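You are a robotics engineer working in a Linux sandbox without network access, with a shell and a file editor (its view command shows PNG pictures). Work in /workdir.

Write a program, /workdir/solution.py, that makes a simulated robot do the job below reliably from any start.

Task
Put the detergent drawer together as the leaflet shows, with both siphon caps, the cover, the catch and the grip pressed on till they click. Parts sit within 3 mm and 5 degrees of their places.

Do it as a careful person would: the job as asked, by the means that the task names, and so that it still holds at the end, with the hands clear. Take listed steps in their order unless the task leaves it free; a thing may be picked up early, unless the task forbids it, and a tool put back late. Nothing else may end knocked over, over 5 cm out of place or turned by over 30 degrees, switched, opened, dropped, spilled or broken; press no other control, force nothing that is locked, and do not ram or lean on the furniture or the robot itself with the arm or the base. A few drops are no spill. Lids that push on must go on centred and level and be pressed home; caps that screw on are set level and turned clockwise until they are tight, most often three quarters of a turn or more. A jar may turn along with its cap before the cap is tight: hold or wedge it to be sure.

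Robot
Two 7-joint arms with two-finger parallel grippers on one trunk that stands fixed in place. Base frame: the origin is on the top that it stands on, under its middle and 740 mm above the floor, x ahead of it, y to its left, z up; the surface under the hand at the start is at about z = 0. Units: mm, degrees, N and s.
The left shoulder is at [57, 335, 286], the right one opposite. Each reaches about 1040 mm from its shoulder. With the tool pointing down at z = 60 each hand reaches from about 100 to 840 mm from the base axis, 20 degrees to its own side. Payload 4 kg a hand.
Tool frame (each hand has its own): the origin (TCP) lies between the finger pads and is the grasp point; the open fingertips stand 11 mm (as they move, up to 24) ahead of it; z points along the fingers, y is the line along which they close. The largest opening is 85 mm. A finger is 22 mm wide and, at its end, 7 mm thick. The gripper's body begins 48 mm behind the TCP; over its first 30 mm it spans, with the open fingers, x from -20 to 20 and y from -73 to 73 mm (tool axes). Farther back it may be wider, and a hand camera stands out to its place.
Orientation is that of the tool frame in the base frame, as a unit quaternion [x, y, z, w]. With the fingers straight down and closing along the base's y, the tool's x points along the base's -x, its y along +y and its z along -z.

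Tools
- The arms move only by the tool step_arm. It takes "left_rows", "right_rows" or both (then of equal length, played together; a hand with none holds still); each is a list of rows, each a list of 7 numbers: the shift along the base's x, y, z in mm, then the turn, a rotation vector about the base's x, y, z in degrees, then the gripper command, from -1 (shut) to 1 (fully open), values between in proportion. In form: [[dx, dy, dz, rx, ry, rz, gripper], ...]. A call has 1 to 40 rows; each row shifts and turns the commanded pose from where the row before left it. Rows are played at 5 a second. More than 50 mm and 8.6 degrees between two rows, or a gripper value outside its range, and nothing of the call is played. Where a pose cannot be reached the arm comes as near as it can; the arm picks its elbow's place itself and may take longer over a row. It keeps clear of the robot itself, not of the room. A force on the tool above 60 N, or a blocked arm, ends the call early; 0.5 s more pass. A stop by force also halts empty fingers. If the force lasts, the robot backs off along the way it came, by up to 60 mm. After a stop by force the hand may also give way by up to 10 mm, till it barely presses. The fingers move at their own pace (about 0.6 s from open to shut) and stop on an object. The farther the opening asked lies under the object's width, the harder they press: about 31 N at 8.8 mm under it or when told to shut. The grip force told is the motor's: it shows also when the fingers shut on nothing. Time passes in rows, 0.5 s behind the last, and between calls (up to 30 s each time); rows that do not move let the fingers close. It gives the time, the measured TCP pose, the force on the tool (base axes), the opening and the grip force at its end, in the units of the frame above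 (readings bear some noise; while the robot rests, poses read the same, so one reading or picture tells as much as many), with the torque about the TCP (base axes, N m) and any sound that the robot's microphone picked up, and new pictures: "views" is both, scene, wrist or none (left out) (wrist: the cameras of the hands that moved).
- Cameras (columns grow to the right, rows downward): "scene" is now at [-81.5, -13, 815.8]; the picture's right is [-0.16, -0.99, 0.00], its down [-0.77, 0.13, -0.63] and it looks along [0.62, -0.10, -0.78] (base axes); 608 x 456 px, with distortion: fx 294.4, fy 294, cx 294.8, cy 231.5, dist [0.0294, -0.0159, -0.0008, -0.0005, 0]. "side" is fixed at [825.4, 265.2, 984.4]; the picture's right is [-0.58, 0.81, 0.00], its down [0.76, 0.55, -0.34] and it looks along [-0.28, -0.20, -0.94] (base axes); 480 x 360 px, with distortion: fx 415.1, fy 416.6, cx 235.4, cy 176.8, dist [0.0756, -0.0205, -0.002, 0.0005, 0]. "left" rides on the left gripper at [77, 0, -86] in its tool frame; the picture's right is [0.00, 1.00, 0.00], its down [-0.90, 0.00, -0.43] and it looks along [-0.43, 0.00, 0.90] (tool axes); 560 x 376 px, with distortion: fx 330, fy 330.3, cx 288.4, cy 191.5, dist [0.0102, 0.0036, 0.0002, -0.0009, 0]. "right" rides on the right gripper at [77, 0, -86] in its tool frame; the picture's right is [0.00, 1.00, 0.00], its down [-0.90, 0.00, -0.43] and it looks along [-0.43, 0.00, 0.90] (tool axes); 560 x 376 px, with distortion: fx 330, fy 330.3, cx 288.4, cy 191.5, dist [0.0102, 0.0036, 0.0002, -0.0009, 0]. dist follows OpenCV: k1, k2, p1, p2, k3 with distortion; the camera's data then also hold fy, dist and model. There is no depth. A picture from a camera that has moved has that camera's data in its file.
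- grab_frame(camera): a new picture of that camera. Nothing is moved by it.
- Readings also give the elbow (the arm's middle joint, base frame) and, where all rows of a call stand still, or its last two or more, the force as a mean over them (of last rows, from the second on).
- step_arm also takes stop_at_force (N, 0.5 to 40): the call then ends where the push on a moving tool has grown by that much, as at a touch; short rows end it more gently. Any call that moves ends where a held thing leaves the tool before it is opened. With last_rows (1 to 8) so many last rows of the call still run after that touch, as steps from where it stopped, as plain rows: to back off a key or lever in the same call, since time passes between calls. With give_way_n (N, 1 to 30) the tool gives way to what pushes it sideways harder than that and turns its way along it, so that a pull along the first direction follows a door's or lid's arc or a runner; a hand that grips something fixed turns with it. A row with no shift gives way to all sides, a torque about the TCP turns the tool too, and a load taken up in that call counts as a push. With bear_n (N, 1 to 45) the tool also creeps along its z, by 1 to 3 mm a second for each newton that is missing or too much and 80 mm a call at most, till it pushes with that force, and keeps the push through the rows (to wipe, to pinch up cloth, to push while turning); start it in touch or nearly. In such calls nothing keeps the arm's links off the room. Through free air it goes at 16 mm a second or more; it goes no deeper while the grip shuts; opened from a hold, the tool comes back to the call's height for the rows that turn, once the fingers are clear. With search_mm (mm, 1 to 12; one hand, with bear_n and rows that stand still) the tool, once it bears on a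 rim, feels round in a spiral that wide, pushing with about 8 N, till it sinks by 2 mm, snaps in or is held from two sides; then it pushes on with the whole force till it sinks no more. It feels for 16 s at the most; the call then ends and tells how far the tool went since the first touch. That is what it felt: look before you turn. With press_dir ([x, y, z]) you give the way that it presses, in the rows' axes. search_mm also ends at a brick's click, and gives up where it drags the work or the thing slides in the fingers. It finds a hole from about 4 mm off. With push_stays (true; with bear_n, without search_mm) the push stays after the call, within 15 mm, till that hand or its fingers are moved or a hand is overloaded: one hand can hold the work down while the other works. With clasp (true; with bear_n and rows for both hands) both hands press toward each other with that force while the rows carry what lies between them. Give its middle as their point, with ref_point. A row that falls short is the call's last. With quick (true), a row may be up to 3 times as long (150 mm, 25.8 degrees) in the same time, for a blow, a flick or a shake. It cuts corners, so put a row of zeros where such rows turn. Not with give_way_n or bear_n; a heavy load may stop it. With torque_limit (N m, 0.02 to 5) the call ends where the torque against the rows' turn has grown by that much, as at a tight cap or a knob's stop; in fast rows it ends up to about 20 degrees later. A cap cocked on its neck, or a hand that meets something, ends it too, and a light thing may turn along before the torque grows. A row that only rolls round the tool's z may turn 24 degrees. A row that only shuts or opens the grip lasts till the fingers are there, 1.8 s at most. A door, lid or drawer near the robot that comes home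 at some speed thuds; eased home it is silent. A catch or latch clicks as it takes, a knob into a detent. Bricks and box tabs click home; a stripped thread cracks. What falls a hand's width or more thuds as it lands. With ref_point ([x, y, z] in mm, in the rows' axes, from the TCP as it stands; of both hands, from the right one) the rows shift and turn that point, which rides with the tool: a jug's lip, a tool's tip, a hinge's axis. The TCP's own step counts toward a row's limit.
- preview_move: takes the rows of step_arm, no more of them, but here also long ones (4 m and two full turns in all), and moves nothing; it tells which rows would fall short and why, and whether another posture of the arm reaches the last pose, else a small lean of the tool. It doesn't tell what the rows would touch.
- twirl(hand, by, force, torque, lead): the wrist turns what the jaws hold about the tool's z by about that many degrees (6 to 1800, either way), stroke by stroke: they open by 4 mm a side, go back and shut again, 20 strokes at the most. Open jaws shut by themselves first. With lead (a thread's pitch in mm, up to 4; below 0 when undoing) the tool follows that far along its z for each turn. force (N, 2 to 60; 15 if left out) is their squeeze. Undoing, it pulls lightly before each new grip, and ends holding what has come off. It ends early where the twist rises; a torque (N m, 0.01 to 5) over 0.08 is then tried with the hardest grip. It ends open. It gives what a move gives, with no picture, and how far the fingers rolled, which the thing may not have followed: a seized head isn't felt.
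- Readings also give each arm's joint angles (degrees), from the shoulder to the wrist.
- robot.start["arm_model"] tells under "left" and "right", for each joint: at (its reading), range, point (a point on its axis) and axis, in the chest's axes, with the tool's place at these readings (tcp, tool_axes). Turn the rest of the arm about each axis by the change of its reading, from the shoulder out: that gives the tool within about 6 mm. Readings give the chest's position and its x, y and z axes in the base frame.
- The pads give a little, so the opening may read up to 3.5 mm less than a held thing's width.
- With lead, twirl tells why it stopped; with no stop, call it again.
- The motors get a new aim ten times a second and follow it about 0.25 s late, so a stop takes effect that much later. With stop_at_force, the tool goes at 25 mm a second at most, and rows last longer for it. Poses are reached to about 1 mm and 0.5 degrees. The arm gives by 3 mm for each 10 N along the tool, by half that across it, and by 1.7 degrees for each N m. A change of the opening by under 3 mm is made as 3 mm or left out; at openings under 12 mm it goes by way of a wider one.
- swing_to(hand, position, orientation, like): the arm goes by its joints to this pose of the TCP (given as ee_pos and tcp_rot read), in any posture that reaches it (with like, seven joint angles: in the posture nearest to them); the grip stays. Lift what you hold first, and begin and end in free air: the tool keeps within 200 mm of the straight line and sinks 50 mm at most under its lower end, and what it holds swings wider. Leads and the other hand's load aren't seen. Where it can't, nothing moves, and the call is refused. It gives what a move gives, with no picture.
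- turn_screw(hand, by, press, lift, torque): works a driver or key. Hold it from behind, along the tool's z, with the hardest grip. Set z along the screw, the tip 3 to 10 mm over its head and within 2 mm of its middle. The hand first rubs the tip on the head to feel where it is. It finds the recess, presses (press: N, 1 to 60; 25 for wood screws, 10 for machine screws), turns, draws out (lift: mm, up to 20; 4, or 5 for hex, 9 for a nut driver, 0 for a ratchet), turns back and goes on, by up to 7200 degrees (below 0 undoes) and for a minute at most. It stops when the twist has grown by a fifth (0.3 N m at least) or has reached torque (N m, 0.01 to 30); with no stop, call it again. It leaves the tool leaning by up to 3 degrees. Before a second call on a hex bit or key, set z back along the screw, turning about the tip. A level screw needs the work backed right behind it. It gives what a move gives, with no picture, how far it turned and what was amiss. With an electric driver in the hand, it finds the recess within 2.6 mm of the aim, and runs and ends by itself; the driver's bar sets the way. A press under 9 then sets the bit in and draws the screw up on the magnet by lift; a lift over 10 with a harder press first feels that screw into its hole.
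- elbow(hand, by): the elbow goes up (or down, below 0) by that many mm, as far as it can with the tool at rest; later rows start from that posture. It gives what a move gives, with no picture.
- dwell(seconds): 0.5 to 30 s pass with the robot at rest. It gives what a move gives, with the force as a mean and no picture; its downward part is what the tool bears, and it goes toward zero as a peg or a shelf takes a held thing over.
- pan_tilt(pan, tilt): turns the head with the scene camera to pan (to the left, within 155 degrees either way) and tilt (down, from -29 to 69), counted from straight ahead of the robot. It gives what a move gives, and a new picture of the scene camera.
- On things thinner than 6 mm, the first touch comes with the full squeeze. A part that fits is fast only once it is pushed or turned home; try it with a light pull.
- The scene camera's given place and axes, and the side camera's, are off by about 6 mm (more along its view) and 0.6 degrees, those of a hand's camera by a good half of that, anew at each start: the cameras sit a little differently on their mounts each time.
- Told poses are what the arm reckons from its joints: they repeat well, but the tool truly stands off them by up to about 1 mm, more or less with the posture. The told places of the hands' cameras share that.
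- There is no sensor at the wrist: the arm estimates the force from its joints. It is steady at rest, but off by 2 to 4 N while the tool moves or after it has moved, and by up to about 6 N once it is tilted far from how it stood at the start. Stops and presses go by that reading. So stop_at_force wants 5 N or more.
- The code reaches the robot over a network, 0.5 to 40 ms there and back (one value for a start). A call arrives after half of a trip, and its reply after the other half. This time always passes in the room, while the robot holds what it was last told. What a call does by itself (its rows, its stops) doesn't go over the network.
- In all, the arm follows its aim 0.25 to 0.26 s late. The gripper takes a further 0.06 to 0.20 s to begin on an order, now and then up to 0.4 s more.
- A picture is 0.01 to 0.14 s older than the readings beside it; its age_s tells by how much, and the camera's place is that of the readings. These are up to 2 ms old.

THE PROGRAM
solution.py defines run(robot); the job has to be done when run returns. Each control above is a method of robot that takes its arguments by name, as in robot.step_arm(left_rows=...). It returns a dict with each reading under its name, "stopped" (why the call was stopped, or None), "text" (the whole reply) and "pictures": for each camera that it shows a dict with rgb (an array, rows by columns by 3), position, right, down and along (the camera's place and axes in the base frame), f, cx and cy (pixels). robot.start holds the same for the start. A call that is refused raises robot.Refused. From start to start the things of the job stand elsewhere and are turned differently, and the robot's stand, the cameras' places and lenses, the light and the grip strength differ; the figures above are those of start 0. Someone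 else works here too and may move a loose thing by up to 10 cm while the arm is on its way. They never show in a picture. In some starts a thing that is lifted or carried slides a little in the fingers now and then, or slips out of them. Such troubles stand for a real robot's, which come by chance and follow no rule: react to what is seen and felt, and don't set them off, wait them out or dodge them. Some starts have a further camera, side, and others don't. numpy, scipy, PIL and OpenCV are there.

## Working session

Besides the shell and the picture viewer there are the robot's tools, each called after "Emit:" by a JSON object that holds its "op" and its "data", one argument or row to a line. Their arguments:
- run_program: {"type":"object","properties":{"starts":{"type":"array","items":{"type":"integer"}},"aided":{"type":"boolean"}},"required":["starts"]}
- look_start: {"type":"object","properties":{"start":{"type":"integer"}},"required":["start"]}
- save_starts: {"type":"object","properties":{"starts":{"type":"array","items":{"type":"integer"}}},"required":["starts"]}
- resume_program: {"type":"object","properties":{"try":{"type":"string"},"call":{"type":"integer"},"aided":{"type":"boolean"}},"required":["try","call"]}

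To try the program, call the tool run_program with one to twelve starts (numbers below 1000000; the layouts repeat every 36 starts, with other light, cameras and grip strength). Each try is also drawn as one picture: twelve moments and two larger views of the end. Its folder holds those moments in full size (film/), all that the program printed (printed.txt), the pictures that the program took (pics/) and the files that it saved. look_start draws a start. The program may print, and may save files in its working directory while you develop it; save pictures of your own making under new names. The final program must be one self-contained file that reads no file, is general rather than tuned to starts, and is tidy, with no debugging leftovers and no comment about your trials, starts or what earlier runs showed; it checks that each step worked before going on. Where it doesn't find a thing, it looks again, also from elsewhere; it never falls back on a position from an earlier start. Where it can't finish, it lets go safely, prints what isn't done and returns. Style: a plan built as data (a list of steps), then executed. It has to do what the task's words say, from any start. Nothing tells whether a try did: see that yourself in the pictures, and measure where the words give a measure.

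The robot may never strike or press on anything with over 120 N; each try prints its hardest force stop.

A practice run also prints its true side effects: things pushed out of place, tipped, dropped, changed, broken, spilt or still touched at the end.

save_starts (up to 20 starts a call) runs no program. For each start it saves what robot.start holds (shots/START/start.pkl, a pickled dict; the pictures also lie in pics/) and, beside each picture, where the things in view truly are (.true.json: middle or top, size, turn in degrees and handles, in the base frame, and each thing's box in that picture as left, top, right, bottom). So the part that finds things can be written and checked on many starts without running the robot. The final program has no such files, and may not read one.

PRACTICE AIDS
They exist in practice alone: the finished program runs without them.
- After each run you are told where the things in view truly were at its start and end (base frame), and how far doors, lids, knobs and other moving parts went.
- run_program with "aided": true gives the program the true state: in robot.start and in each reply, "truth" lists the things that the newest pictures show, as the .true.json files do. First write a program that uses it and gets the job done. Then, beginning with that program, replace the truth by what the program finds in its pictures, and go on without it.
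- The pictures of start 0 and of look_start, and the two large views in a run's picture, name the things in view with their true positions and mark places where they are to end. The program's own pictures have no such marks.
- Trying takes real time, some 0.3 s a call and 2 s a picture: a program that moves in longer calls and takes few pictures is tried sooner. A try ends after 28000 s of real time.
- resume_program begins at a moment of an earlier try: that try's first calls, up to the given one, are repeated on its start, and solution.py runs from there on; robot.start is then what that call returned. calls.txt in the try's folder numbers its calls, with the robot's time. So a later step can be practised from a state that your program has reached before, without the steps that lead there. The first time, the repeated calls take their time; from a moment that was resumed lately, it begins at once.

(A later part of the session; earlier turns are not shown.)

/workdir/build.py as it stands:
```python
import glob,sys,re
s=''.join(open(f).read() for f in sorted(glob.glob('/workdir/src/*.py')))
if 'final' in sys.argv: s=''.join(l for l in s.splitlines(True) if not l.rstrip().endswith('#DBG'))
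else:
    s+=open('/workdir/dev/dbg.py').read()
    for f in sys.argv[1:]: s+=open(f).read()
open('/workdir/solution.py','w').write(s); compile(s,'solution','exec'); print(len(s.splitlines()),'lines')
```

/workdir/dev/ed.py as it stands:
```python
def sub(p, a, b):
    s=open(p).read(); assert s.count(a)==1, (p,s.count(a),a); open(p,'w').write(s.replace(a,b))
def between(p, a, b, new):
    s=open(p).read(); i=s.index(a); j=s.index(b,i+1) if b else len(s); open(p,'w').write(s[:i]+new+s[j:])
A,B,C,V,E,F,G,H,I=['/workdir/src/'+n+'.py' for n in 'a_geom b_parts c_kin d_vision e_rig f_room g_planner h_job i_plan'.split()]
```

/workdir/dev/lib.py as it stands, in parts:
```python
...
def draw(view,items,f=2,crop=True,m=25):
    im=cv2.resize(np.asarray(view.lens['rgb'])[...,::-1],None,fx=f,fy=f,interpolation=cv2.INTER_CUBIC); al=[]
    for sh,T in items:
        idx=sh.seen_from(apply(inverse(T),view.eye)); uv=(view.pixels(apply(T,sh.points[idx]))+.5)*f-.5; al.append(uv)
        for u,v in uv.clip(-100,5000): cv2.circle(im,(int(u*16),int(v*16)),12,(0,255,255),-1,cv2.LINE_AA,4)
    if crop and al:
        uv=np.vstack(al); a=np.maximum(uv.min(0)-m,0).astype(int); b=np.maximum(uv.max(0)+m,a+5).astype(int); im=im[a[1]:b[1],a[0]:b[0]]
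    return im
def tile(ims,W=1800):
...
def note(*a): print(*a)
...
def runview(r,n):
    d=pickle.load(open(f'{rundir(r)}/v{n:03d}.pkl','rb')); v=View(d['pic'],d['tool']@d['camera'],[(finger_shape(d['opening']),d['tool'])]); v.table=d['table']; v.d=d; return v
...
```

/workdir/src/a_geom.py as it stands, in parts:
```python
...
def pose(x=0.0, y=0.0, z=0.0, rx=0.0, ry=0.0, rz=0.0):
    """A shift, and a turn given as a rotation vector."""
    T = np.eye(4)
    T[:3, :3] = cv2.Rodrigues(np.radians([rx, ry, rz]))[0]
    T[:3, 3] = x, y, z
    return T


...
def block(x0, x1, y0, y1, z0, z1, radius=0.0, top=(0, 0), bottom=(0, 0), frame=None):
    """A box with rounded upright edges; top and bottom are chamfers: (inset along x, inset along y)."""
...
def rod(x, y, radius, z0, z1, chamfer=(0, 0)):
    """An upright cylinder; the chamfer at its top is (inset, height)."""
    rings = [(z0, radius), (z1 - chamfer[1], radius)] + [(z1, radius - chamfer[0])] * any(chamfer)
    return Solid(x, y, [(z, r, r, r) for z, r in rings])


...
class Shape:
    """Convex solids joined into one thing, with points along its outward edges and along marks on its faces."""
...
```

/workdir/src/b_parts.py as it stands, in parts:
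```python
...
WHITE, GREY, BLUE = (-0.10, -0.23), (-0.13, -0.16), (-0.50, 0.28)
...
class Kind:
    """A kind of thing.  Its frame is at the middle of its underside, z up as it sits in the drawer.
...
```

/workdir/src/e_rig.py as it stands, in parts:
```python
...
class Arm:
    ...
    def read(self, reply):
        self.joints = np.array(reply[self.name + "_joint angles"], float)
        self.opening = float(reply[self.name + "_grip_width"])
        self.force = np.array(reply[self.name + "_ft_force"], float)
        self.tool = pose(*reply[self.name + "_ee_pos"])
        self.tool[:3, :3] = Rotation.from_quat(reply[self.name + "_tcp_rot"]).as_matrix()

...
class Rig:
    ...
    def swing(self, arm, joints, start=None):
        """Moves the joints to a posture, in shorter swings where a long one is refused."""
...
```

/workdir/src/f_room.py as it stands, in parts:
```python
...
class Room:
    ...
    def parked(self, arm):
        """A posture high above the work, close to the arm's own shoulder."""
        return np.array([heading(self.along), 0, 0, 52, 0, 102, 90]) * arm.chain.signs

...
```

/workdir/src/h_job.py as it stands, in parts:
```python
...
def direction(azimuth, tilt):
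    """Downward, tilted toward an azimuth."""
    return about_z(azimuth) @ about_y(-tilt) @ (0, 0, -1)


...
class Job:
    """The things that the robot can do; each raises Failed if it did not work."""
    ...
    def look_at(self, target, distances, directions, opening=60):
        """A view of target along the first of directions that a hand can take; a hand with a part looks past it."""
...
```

View /workdir/pics/a.png

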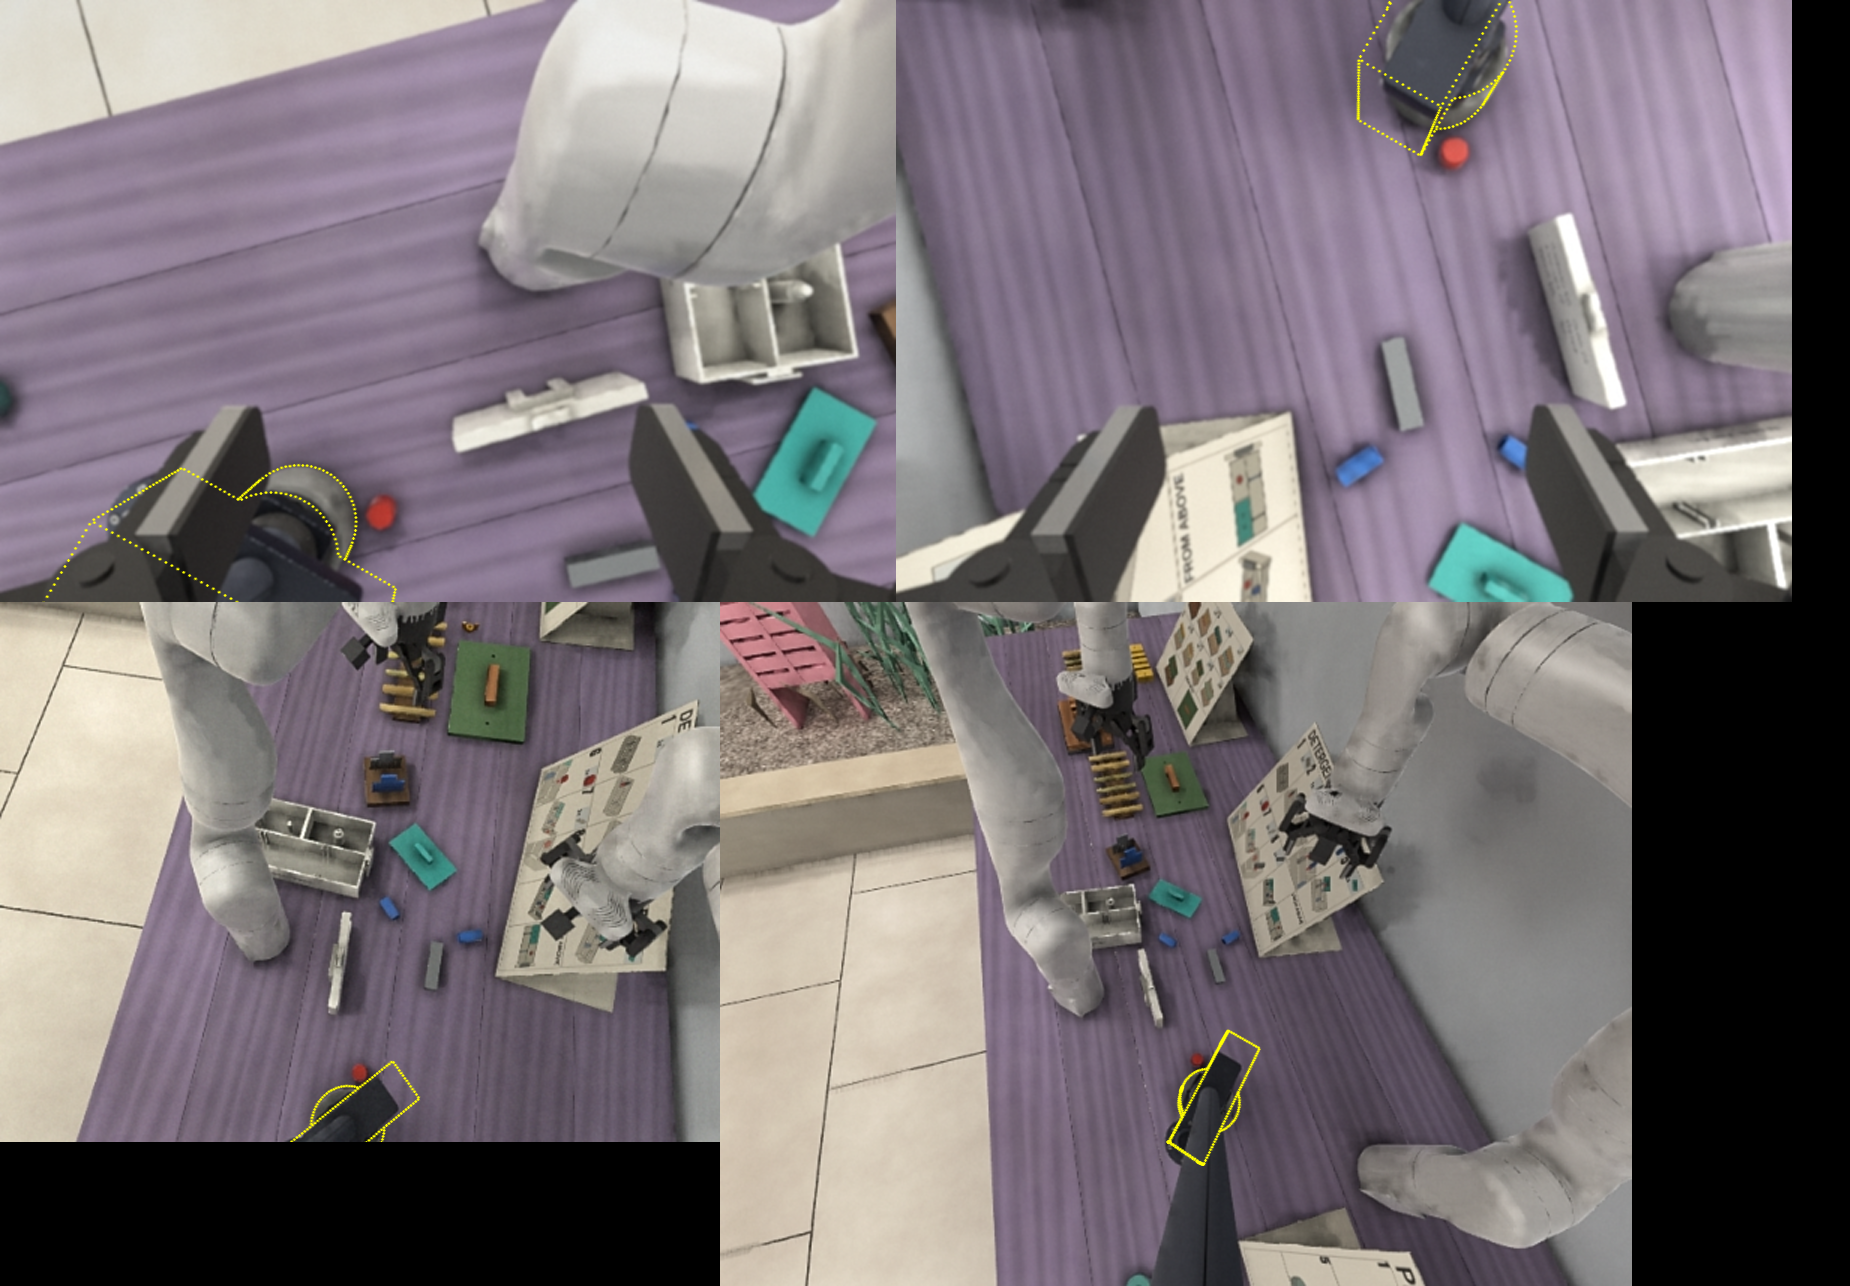

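```bash
cd /workdir && cat > dev/trunk.py <<'EOF'
def run(robot):
    job = Job(robot)
    for arm in job.rig.arms: job.rig.swing(arm, job.room.parked(arm))
    for az, lean, d in ((180, 60, 330), (225, 60, 330), (270, 50, 260), (135, 60, 330), (200, 35, 330)):
        try: job.look_at(np.array([20, 0, 130.]), [d, d + 50], [direction(az + a, t) for t in (lean, lean - 10) for a in (0, 15, -15)], 85)
        except Failed as f: note(f)
EOF
python build.py dev/trunk.py
```

```text
1944 lines
```

Emit:
{"op": "run_program", "data": {
  "starts": [17],
  "aided": true
}}

```text
start 17: the program ran to its end; ended at 73 s after 25 calls; force stops 0; side effects: none; picture: runs/021_start17/film.png
truly, at the start (base frame, mm): detergent drawer body middle [208.0, 417.0, 26.0], turned -51.0 degrees; liquid flap middle [399.0, 421.0, 38.0], turned -123.0 degrees; powder comb middle [426.0, 463.0, 38.0], turned -123.0 degrees; drawer front panel middle [130.0, 205.0, 40.0], turned -44.0 degrees; siphon cap middle [343.0, 114.0, 9.0], turned 154.0 degrees; siphon cap middle [263.0, 235.0, 9.0], turned 86.0 degrees; softener cover middle [373.0, 279.0, 13.0], turned 91.0 degrees; release catch middle [60.0, 48.0, 10.0], turned -43.0 degrees; drawer grip middle [261.0, 111.0, 8.0], turned 133.0 degrees; slotted drying stand middle [413.0, 442.0, 9.0], turned -123.0 degrees; detergent drawer leaflet middle [560.0, 85.0, 133.0], turned -144.0 degrees; medium bamboo cane middle [541.0, 541.0, 17.0], turned -135.0 degrees; thick bamboo cane middle [572.0, 572.0, 19.0], turned -135.0 degrees; thin bamboo cane middle [603.0, 603.0, 16.0], turned -135.0 degrees; cane rest middle [619.0, 619.0, 7.0], turned -135.0 degrees; thin bamboo cane middle [634.0, 634.0,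 16.0], turned -135.0 degrees
truly, at the end (base frame, mm): detergent drawer body middle [208.0, 417.0, 26.0], turned -51.0 degrees; liquid flap middle [399.0, 421.0, 38.0], turned -123.0 degrees; powder comb middle [426.0, 463.0, 38.0], turned -123.0 degrees; drawer front panel middle [130.0, 205.0, 40.0], turned -44.0 degrees; siphon cap middle [343.0, 114.0, 9.0], turned 154.0 degrees; siphon cap middle [263.0, 235.0, 9.0], turned 86.0 degrees; softener cover middle [373.0, 279.0, 13.0], turned 91.0 degrees; release catch middle [60.0, 48.0, 10.0], turned -43.0 degrees; drawer grip middle [261.0, 111.0, 8.0], turned 133.0 degrees
```

```bash
cd /workdir && cat > /tmp/v.py <<'EOF'
exec(open('/workdir/dev/lib.py').read())
ims=[]
sh=Shape(rod(0,0,51,0,20),rod(0,0,40,20,70),block(-95,62,-28,28,70,170),block(-20,20,-18,18,170,400),spacing=5)
for f in sorted(glob.glob('runs/021_start17/v*.pkl'))[2:6]:
    v=runview('21.17',int(f[-7:-4])); print(v.eye); v.lens['rgb']=np.uint8(255*(np.asarray(v.lens['rgb'])/255)**.6); ims.append(draw(v,[(sh,pose())],f=1.6,crop=False))
cv2.imwrite('pics/a.png',tile(ims[:4],1800))
EOF
python /tmp/v.py
```

```text
[306.92  -3.32 297.59]
[226.33 201.39 294.5 ]
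[ 73.09 195.6  295.92]
[ 223.69 -204.61  294.88]
```

View /workdir/pics/a.png

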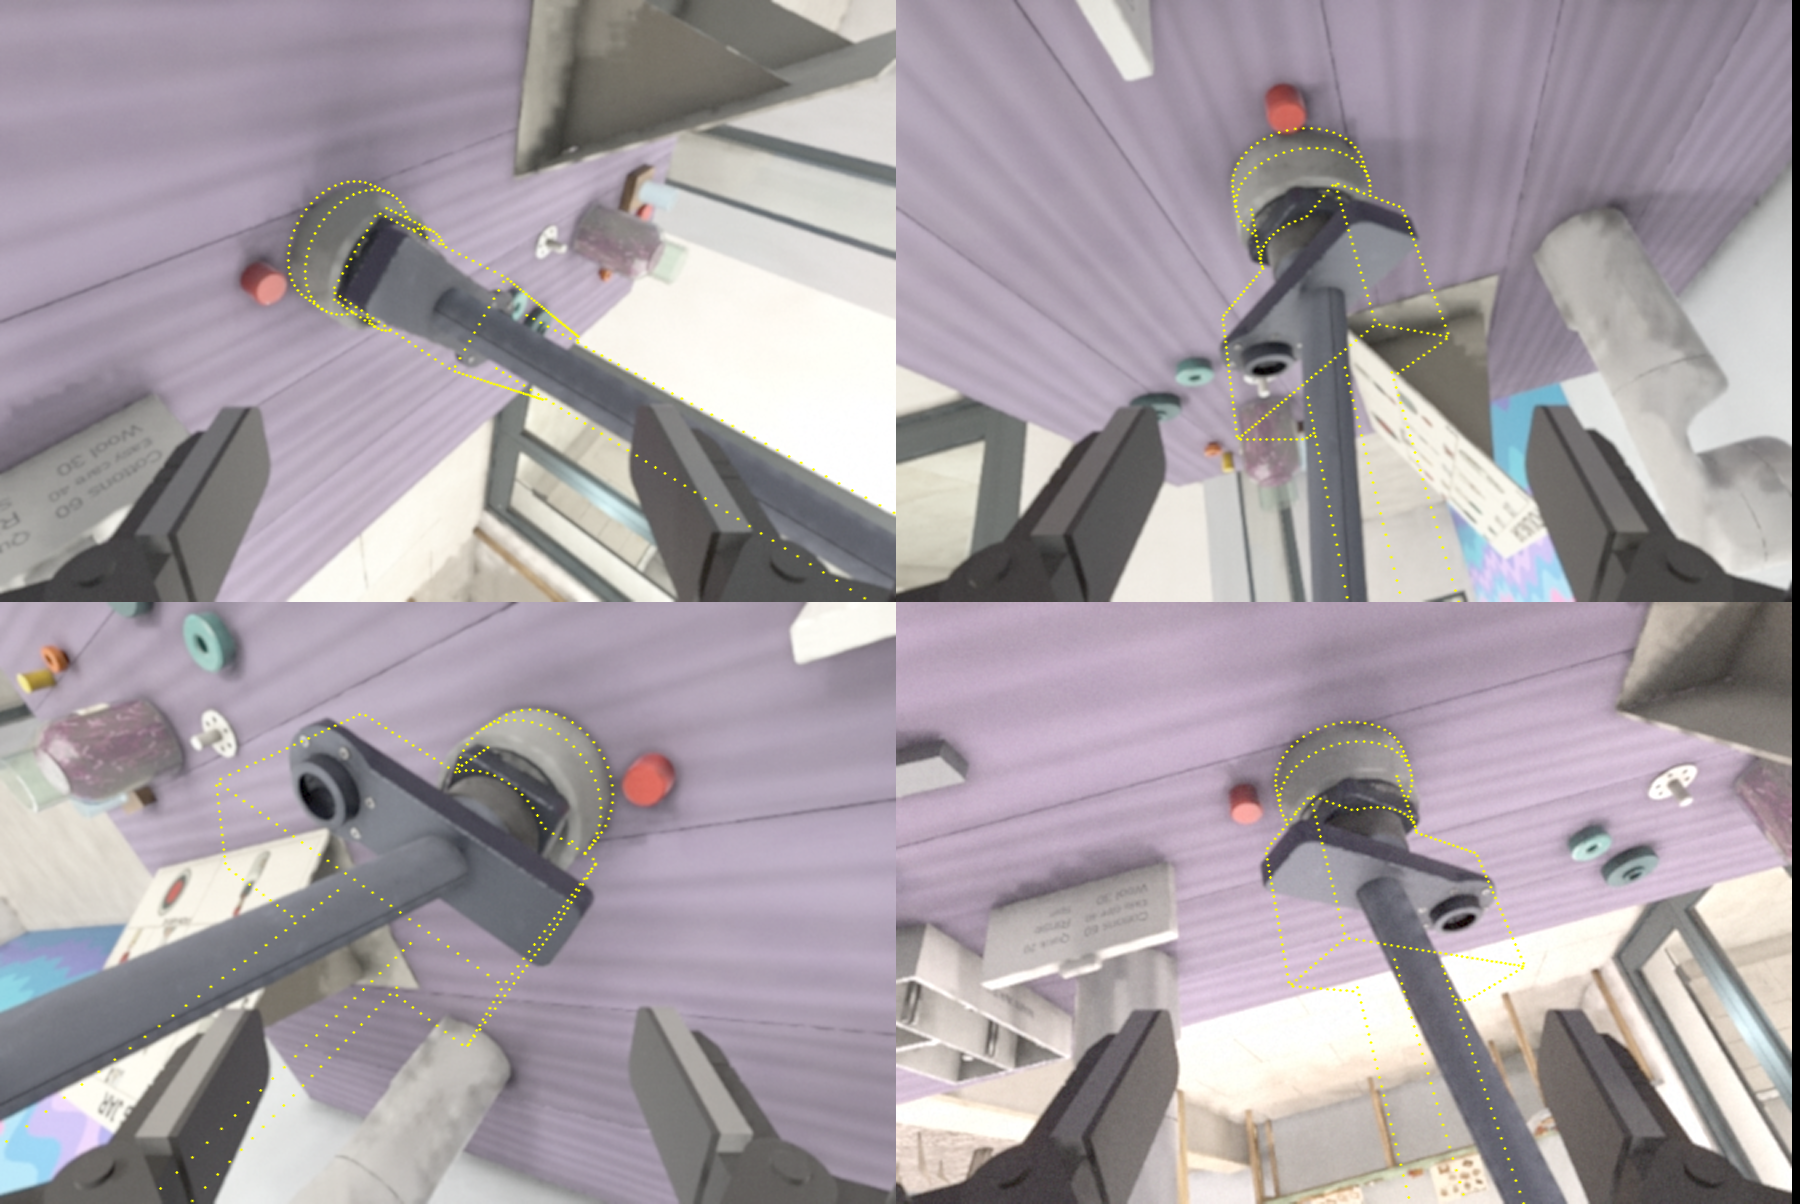

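```bash
cd /workdir && sed -i 's/^sh=.*/sh=Shape(rod(0,0,50,0,38),block(-38,38,-38,38,38,80,12),block(-97,70,-28,28,78,99),block(-32,8,-16,16,99,400),spacing=5)/; s/f=1.6/f=1.3/; s/1800/1460/' /tmp/v.py && python /tmp/v.py >/dev/null
```

```text
(no output)
```

View /workdir/pics/a.png

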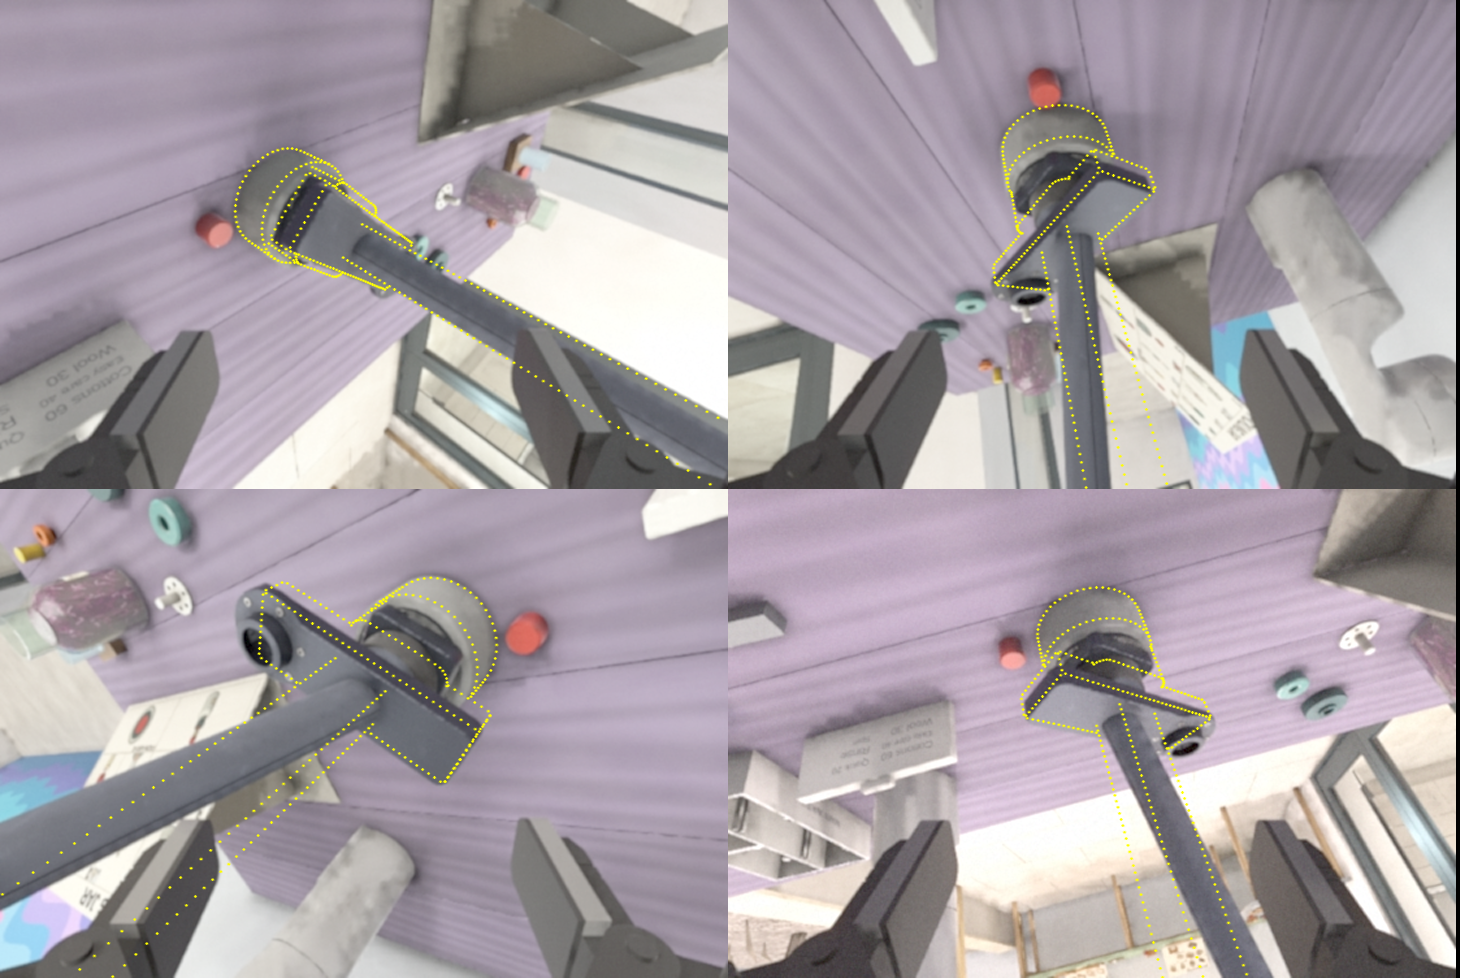

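```bash
cd /workdir && cat > /tmp/e8.py <<'EOF'
exec(open('/workdir/dev/ed.py').read())
between(B,"TRUNK = ","COLUMN = ",'''TRUNK = Kind(Shape(rod(0, 0, 50, 0, 38), block(-38, 38, -38, 38, 38, 80, 12), block(-125, 70, -28, 28, 80, 100),
                   block(-115, 10, -22, 22, 100, 720), block(-150, 0, -80, 80, 720, 900), spacing=99), [WHITE], 1, berth=4)
''')
EOF
python /tmp/e8.py; python dev/t30.py | cut -c1-200 | head -24; python dev/t15.py 20.17 | cut -c1-150
```

```text
[60.15 49.81  0.04]
71 9.098044872283936
-10.5 24.0 38.0 [-0.19 -0.34 -0.92] [-0.88  0.48 -0.  ] [array([inf]), array([0.])]
-9.8 23.8 32.8 [-0.23 -0.28 -0.93] [ 0.78 -0.63 -0.  ] [array([inf]), array([0.])]
-8.9 23.7 37.7 [-0.11 -0.21 -0.97] [ 0.92 -0.4  -0.02] [array([inf]), array([0.])]
-8.7 22.9 36.9 [-0.42 -0.41 -0.81] [-0.7   0.72 -0.  ] [array([inf]), array([0.])]
-7.7 23.7 37.7 [-0.56 -0.2  -0.8 ] [ 0.34 -0.94 -0.  ] [array([1.04]), array([0.])]
-6.4 24.0 38.0 [-0.17 -0.37 -0.91] [-0.91  0.41  0.  ] [array([inf]), array([0.])]
left [ 59.9 330.2 286. ] 1900
11.0 [-0.59 -0.16 -0.79] 6.7 [(10, 5), (10, 6), (10, 5), (10, 6), (10, 3), (10, 3), (10, 0)] -10 False
15.0 [-0.71  0.   -0.71] 2.6 [(23, 1), (23, 2), (23, 1), (23, 1), (23, 1), (21, -3), (23, 2)] -13 False
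22.1 [-0.79  0.   -0.61] 3.4 [(1, 2), (1, 3), (18, 2), (11, 5), (27, 2), (12, 7), (27, 4)] -13 False
22.1 [-0.77 -0.21 -0.61] 9.1 [(-2, 8), (7, 9), (8, 7), (15, 8), (18, 7), (11, 5), (18, 9)] -9 False
22.5 [-0.87  0.   -0.5 ] 5.3 [(0, 4), (2, 5), (16, 4), (13, 3), (32, 4), (3, 0), (32, 7)] -10 False
22.5 [-0.84 -0.22 -0.5 ] 2.8 [(-1, 4), (9, 3), (8, 4), (18, 2), (22, 6), (2, -1), (22, 9)] -9 False
24.3 [-0.71  0.   -0.71] 2.6 [(3, 1), (-1, 2), (20, 1), (8, 3), (23, 1), (17, 6), (23, 2)] -13 False
24.3 [-0.68 -0.18 -0.71] 8.2 [(-4, 7), (5, 8), (9, 6), (11, 10), (14, 6), (14, 13), (14, 5)] -9 False
25.4 [-0.59 -0.16 -0.79] 6.7 [(-3, 6), (1, 7), (10, 5), (7, 8), (10, 3), (10, 3), (10, 0)] -10 False
9
right [  59.9 -329.8  286. ] 2442
5.6 [-0.27 -0.27 -0.92] 3.0 [(45, 3), (45, 0), (45, -12), (45, -2), (45, -76), (45, -2), (37, -58)] -7 False
8.0 [-0.35 -0.35 -0.87] 8.9 [(51, 8), (51, 7), (49, 5), (51, 6), (40, -54), (47, 8), (27, -46)] -7 False
8.0 [-0.43 -0.25 -0.87] 4.0 [(46, 4), (46, 2), (46, 6), (46, -1), (43, -43), (46, -3), (28, -47)] -10 False
11.0 [-0.59 -0.16 -0.79] 6.7 [(44, 6), (44, 4), (44, 6), (44, 3), (38, -2), (44, 3), (21, -53)] -10 False
powder comb left True legs 2 3 zmax 155.0 ends [429. 458. 154.] [140. 458. 155.] len 289.0 dq 43.0 1.3 0.3
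liquid flap left True legs 1 3 zmax 153.0 ends [401. 427. 152.] [214. 360. 153.] len 198.0 dq 45.0 1.3 0.1
first siphon cap right False legs 1 2 zmax 115.0 ends [324. 125. 103.] [353. 159. 115.] len 46.0 dq 171.0 10.1 0.5
first siphon cap left True legs 4 5 zmax 147.0 ends [367. 157. 118.] [171. 513. 113.] len 416.0 dq 73.0 1.9 0.5
second siphon cap right False legs 2 2 zmax 102.0 ends [261. 240. 102.] [247. 208. 102.] len 34.0 dq 173.0 5.6 0.4
second siphon cap right True legs 4 6 zmax 144.0 ends [247. 185. 100.] [218. 453. 117.] len 285.0 dq 108.0 7.3 0.3
softener cover left True legs 2 3 zmax 134.0 ends [373. 288. 114.] [184. 493. 134.] len 279.0 dq 89.0 1.5 0.5Traceback (most recent call last):
  File "/workdir/dev/t15.py", line 17, in <module>
    move=Planner(job.room,thing,grasps(thing.kind),job.body,seat,job.arm,[]).next_move(); arm=move.arm; t1=time.time()-t
                                                                                              ^^^^^^^^
AttributeError: 'NoneType' object has no attribute 'arm'
```

```bash
cd /workdir && wc -l src/*.py && cat src/g_planner.py
```

```text
  177 src/a_geom.py
  142 src/b_parts.py
   93 src/c_kin.py
  367 src/d_vision.py
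  112 src/e_rig.py
  160 src/f_room.py
  235 src/g_planner.py
  572 src/h_job.py
   34 src/i_plan.py
 1892 total


# ---------------------------------------------------------------- choosing hands and grasps

SPREAD = 14        # how much wider than a part the fingers open
APPROACH = 60      # how far before a part the hand stops to look
LIFT = 75          # how high a part is lifted off the table
REGRASP_COST = 22
SWITCH_COST = 5


@dataclass
class Seat:
    """A part's place on the body.  The part meets its guide mouth above there, and may be let go of loose above."""
    pose: np.ndarray
    mouth: float
    loose: float
    click: bool = False
    overhangs: bool = False

    @property
    def entered(self):
        """The height below which the part is in its guide."""
        return max(self.mouth - 10, self.mouth / 2 + 0.75)


@dataclass
class Stance:
    """Postures for taking or leaving a part: at it, backed off along the fingers, and lifted clear."""
    at: np.ndarray
    back: np.ndarray
    up: np.ndarray


@dataclass
class Grasp:
    """The tool's pose in a part's frame, the width that the fingers close on, and how far they are open before.

    The grasps of one group differ in depth only.
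    """
    tool: np.ndarray
    width: float
    opening: float
    cost: float
    group: int
    makeshift: bool = False


@dataclass
class Move:
    """One carry of a part.  Without take, the part is in the hand already."""
    arm: Arm
    grasp: Grasp
    take: Stance
    leave: Stance
    target: np.ndarray
    seated: bool
    cost: float


@functools.cache
def grasps(kind):
    """All grasps that the pinches of a kind allow."""
    found = []
    face = np.array([(x, 0, -z) for x in np.arange(-10, 11, 1.0) for z in np.arange(0.5, 30, 1.0)])
    for number, pinch in enumerate(kind.pinches):
        opening = min(pinch.width + SPREAD, 85)
        balls = gripper_balls(opening, pinch.width)
        place = pose(*pinch.point) @ {"x": pose(rz=90), "y": pose(), "z": pose(rx=90)}[pinch.axis]
        offsets = np.unique(np.linspace(-pinch.play, pinch.play, 5))
        for group, (flip, lean, offset) in enumerate(itertools.product((0, 180), np.arange(-180, 180, 7.5), offsets)):
            for depth in pinch.depth - np.arange(0, 11, 1.25):
                tip = place @ pose(rz=flip) @ pose(ry=180 + lean) @ pose(offset, 0, depth)
                area = min((kind.shape.distance(apply(tip, face + (0, side * (pinch.width / 2 - 0.4), 0))) < 0).sum() for side in (-1, 1))
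                T = tip @ pose(z=-fingertip(pinch.width))
                if area > 12 and (kind.shape.distance(apply(T, balls[:, :3])) - balls[:, 3]).min() > 1:
                    end_on = max(22 - angle((T @ NOMINAL_CAMERA)[:3, 3], (0, 0, 1)), 0)
                    cost = pinch.cost + 250 / area + 0.3 * (pinch.depth - depth + abs(offset)) + 0.7 * end_on
                    found += [Grasp(pose(rz=180 * k / pinch.copies) @ T, pinch.width, opening, cost, group + 500 * k + 10000 * number)
                              for k in range(pinch.copies)]
    return found


def makeshift_grasps(thing, room, seed):
    """Grasps of a part just as it lies, however crowded: the fingers close across it wherever they can get to."""
    shape, random, found = thing.kind.shape, np.random.default_rng(seed), []
    filling, volume = apply(thing.pose, shape.filling[0]), shape.filling[1]
    for group in range(12000):
        down = random.normal((0, 0, -1), random.choice((0.04, 0.15, 0.5)))
        axes = (thing.pose[:3, 2], unit(np.cross(thing.pose[:3, 2], down))) if thing.kind.turns > 2 else thing.pose[:3, :3].T
        skew = random.normal(0, random.choice((0.01, 0.2)), 3) * (1, 1, 0.3)
        across = unit(random.choice(axes) + skew) * random.choice((-1, 1))
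        down = unit(down - (down @ across) * across)
        tip = pose(*random.choice(filling))
        tip[:3, :3] = np.c_[np.cross(across, down), across, down]
        tip = tip @ pose(random.uniform(-9, 9), 0, random.uniform(0, 5))
        x, y, z = apply(inverse(tip), filling).T
        y = y[(abs(x) < 11) & (abs(z + 15) < 15)]
        if down[2] > -0.5 or len(y) < 8 or np.ptp(y) > 76 or (area := len(y) * volume / np.ptp(y)) < 25:
            continue
        width, spread = np.ptp(y) + 0.5, random.choice((7, 9, SPREAD))
        tool = tip @ pose(0, (y.min() + y.max()) / 2, -fingertip(width))
        balls = placed(gripper_balls(min(width + spread, 85), width), tool)
        if (shape.distance(apply(inverse(thing.pose), balls[:, :3])) - balls[:, 3]).min() > 1:
            gap = min(room.gap(balls, [thing]), (balls @ (0, 0, 1, -1)).min() + 1, 7)
            lever = norm(np.cross(filling.mean(0) - tip[:3, 3], across))
            cost = 1000 / area + lever / 4 + 30 * norm(skew) + (SPREAD - spread) - 4 * gap
            found += [Grasp(inverse(thing.pose) @ tool, width, min(width + spread, 85), cost, group, True)] * bool(gap > 1.5)
    return sorted(found, key=lambda grasp: grasp.cost)[:150]


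def load_balls(kind):
    points = kind.shape.points[::len(kind.shape.points) // 70 + 1]
    return np.c_[points, np.zeros(len(points))]


def reach_cost(arm, tools):
    """A first guess at how hard these tool poses are to reach; infinite where they are out of reach."""
    wrists = tools[:, :3, 3] - arm.chain.hand * tools[:, :3, 2] - arm.chain.shoulder
    near, far = norm(wrists), norm(wrists + (0, 0, 80))
    cost = np.clip((far - 690) / 8, 0, None) + np.clip((300 - near) / 15, 0, None)
    return np.where((np.maximum(near, far) < 728) & (np.minimum(near, far) > 255) & (tools[:, 2, 2] < -0.4), cost, np.inf)


def tilt(tools):
    return np.degrees(np.arccos(np.clip(-tools[..., 2, 2], -1, 1)))


def shunned(avoid, arm, tool):
    """Whether that arm has already failed at a pose like this."""
    return any(arm is a and norm(turn_between(tool, T)) < 20 and norm((tool - T)[:3, 3]) < 90 for a, T in avoid)


class Planner:
    """Finds the next carry that brings a part to its seat by one of the choices of grasp, if need be by way of the table."""

    def __init__(self, room, thing, choices, body, seat, arm, avoid):
        self.room, self.thing, self.seat, self.arm, self.avoid = room, thing, seat, arm, avoid
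        self.grasps = choices + ([Grasp(inverse(arm.hold.seen), arm.opening, min(arm.opening + SPREAD, 85), np.inf, -1, True)] if arm.hold else [])
        self.tools, self.widths, self.costs, self.groups, self.makeshift = (
            np.array([getattr(grasp, name) for grasp in self.grasps]) for name in ("tool", "width", "cost", "group", "makeshift"))
        self.tips = fingertip(self.widths)
        self.seats = [body.pose @ seat.pose @ pose(rz=360 * k / thing.kind.turns) for k in range(thing.kind.turns)]
        self.seat_costs = {arm: [self.guess(arm, raised(T, seat.loose), True) for T in self.seats] for arm in room.arms}
        self.stances = {}

    def guess(self, arm, T, seated=False):
        """A first guess at the cost of each grasp of the part at pose T."""
        tools = T @ self.tools
        lowest = tools[:, 2, 3] + self.tips * tools[:, 2, 2] - 11 * abs(tools[:, 2, 0]) - (self.widths / 2 + 14) * abs(tools[:, 2, 1])
        clear = np.where(self.makeshift, lowest > -4, (lowest > 1) & (abs(tools[:, 2, 1]) < 0.3))
        for side, offset in self.room.walls:
            clear &= (tools[:, :3, 3] - arm.chain.hand * tools[:, :3, 2]) @ side < offset - 55
        leaning = (tilt(tools) / 7.5) ** 2 + ((tilt(tools) - 45).clip(0) / 2) ** 2 if seated else (tilt(tools) / 15) ** 2
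        return np.where(clear, reach_cost(arm, tools) + leaning + (12 * tools[:, 2, 1]) ** 2, np.inf)

    def stance(self, arm, T, grasp, seated):
        key = arm, T.tobytes(), grasp
        if key not in self.stances:
            tool = raised(T, self.seat.loose * seated) @ self.tools[grasp]
            rise = max(self.seat.mouth - self.seat.loose + 30, 50) if seated else LIFT
            hand = gripper_balls(min(self.widths[grasp] + 0.6 * SPREAD, 85) if seated else self.grasps[grasp].opening, self.widths[grasp])
            way_in = np.vstack([placed(hand, tool @ pose(z=-d)) for d in (0, 20, 40)])
            postures = None
            if not shunned(self.avoid, arm, tool) and self.room.gap(way_in, [self.thing]) > 1.5:
                postures = self.room.posture(arm, tool, hand, (tool @ pose(z=-APPROACH), raised(tool, rise)), [self.thing])
            self.stances[key] = postures and Stance(*postures)
        return self.stances[key]

    def moves(self, source, targets, seated, last_arm):
        """The carries from source (None: the hand) to any of targets, the cheapest first."""
        options = []
        for arm in self.room.arms:
            if source is None:
                taking = np.where((self.groups < 0) & (arm is last_arm), 0, np.inf)
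            else:
                taking = self.guess(arm, source) + self.costs + SWITCH_COST * (arm is not last_arm)
            for k, target in enumerate(targets):
                cost = taking + (self.seat_costs[arm][k] if seated else self.guess(arm, target))
                order = np.argsort(cost)[:np.isfinite(cost).sum()]
                ahead = 0 if seated or not len(order) else self.outlook(target)
                options += [(cost[g] + ahead, cost[g], arm, g, target) for g in order[np.unique(self.groups[order], return_index=True)[1]]]
        for _, cost, arm, grasp, target in sorted(options, key=lambda option: option[0])[:6000]:
            take = None if source is None else self.stance(arm, source, grasp, False)
            leave = (take or source is None) and self.stance(arm, target, grasp, seated)
            if leave:
                swing = abs(leave.up - (take.up if take else arm.joints)).max()
                yield Move(arm, self.grasps[grasp], take, leave, target, seated, cost + swing / 30)

    def outlook(self, T):
        """A first guess at the cost of going on from pose T to the seat."""
        direct = min((self.guess(arm, T) + self.costs + np.min(self.seat_costs[arm], 0)).min() for arm in self.room.arms)
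        way = norm((T - self.seats[0])[:2, 3]) + norm((T - self.thing.pose)[:2, 3])
        return (0 if self.makeshift.all() else min(direct, 100 + 40 * (1 - T[2, 2]))) + way / 100

    def spots(self, toppling=False):
        """Poses in which the part can be put down on the bare table; with toppling, also those in which it will not stay."""
        kind, room = self.thing.kind, self.room
        places = [u * room.along + w * room.across for u in range(150, 760, 25) for w in range(-250, 301, 25)]
        gaps = [room.gap(np.array([[*place[:2], z, kind.shape.radius] for z in (5, 25)]), [self.thing]) for place in places]
        chosen = []
        for gap, place in sorted(zip(gaps, places), key=lambda p: norm(p[1] - self.thing.middle) / 12 - p[0]):
            if gap > 12 and all(norm(place - other) > 90 for other in chosen):
                chosen.append(place)
        poses = []
        for rest in [*kind.rests, kind.grounded(self.thing.pose)] if toppling else kind.rests[kind in (COMB, FLAP):]:
            for place, yaw in itertools.product(chosen[:8], range(0, 360, 15 if rest[2, 2] > 0.9 and kind.turns > 2 else 30)):
                T = pose(rz=yaw) @ rest
                poses.append(shifted(T, place - apply(T, kind.shape.middle) * (1, 1, 0)))
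        return poses

    def best(self, source, last_arm, stops):
        """The first carry of the cheapest way found with at most so many stops, and the whole way's cost."""
        direct = min(itertools.islice(self.moves(source, self.seats, True, last_arm), 12), key=lambda move: move.cost, default=None)
        best = (direct, direct.cost) if direct else (None, np.inf)
        if stops and best[1] > REGRASP_COST + 10:
            tried = []
            for move in self.moves(source, self.spots(), False, last_arm):
                if all(norm((move.target - T)[:3, 3]) > 1 or angle(move.target[:3, 2], T[:3, 2]) > 1 for T in tried):
                    tried.append(move.target)
                    cost = move.cost + REGRASP_COST + self.best(move.target, move.arm, stops - 1)[1]
                    if cost < np.inf or len(tried) > 5:
                        return (move, cost) if cost < best[1] else best
        return best

    def put_away(self):
        """A move that takes the part, from the hand or from where it lies, to any free spot; or None."""
        source = None if self.arm.hold else self.thing.pose
        return next((move for toppling in (False, True) for move in self.moves(source, self.spots(toppling), False, self.arm)), None)

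    def next_move(self):
        """The move to make now, or None."""
        if self.arm.hold:
            return (None if self.arm.hold.poor else self.best(None, self.arm, 0)[0]) or self.put_away()
        return self.best(self.thing.pose, self.arm, 1)[0] or self.best(self.thing.pose, self.arm, 2)[0]
```

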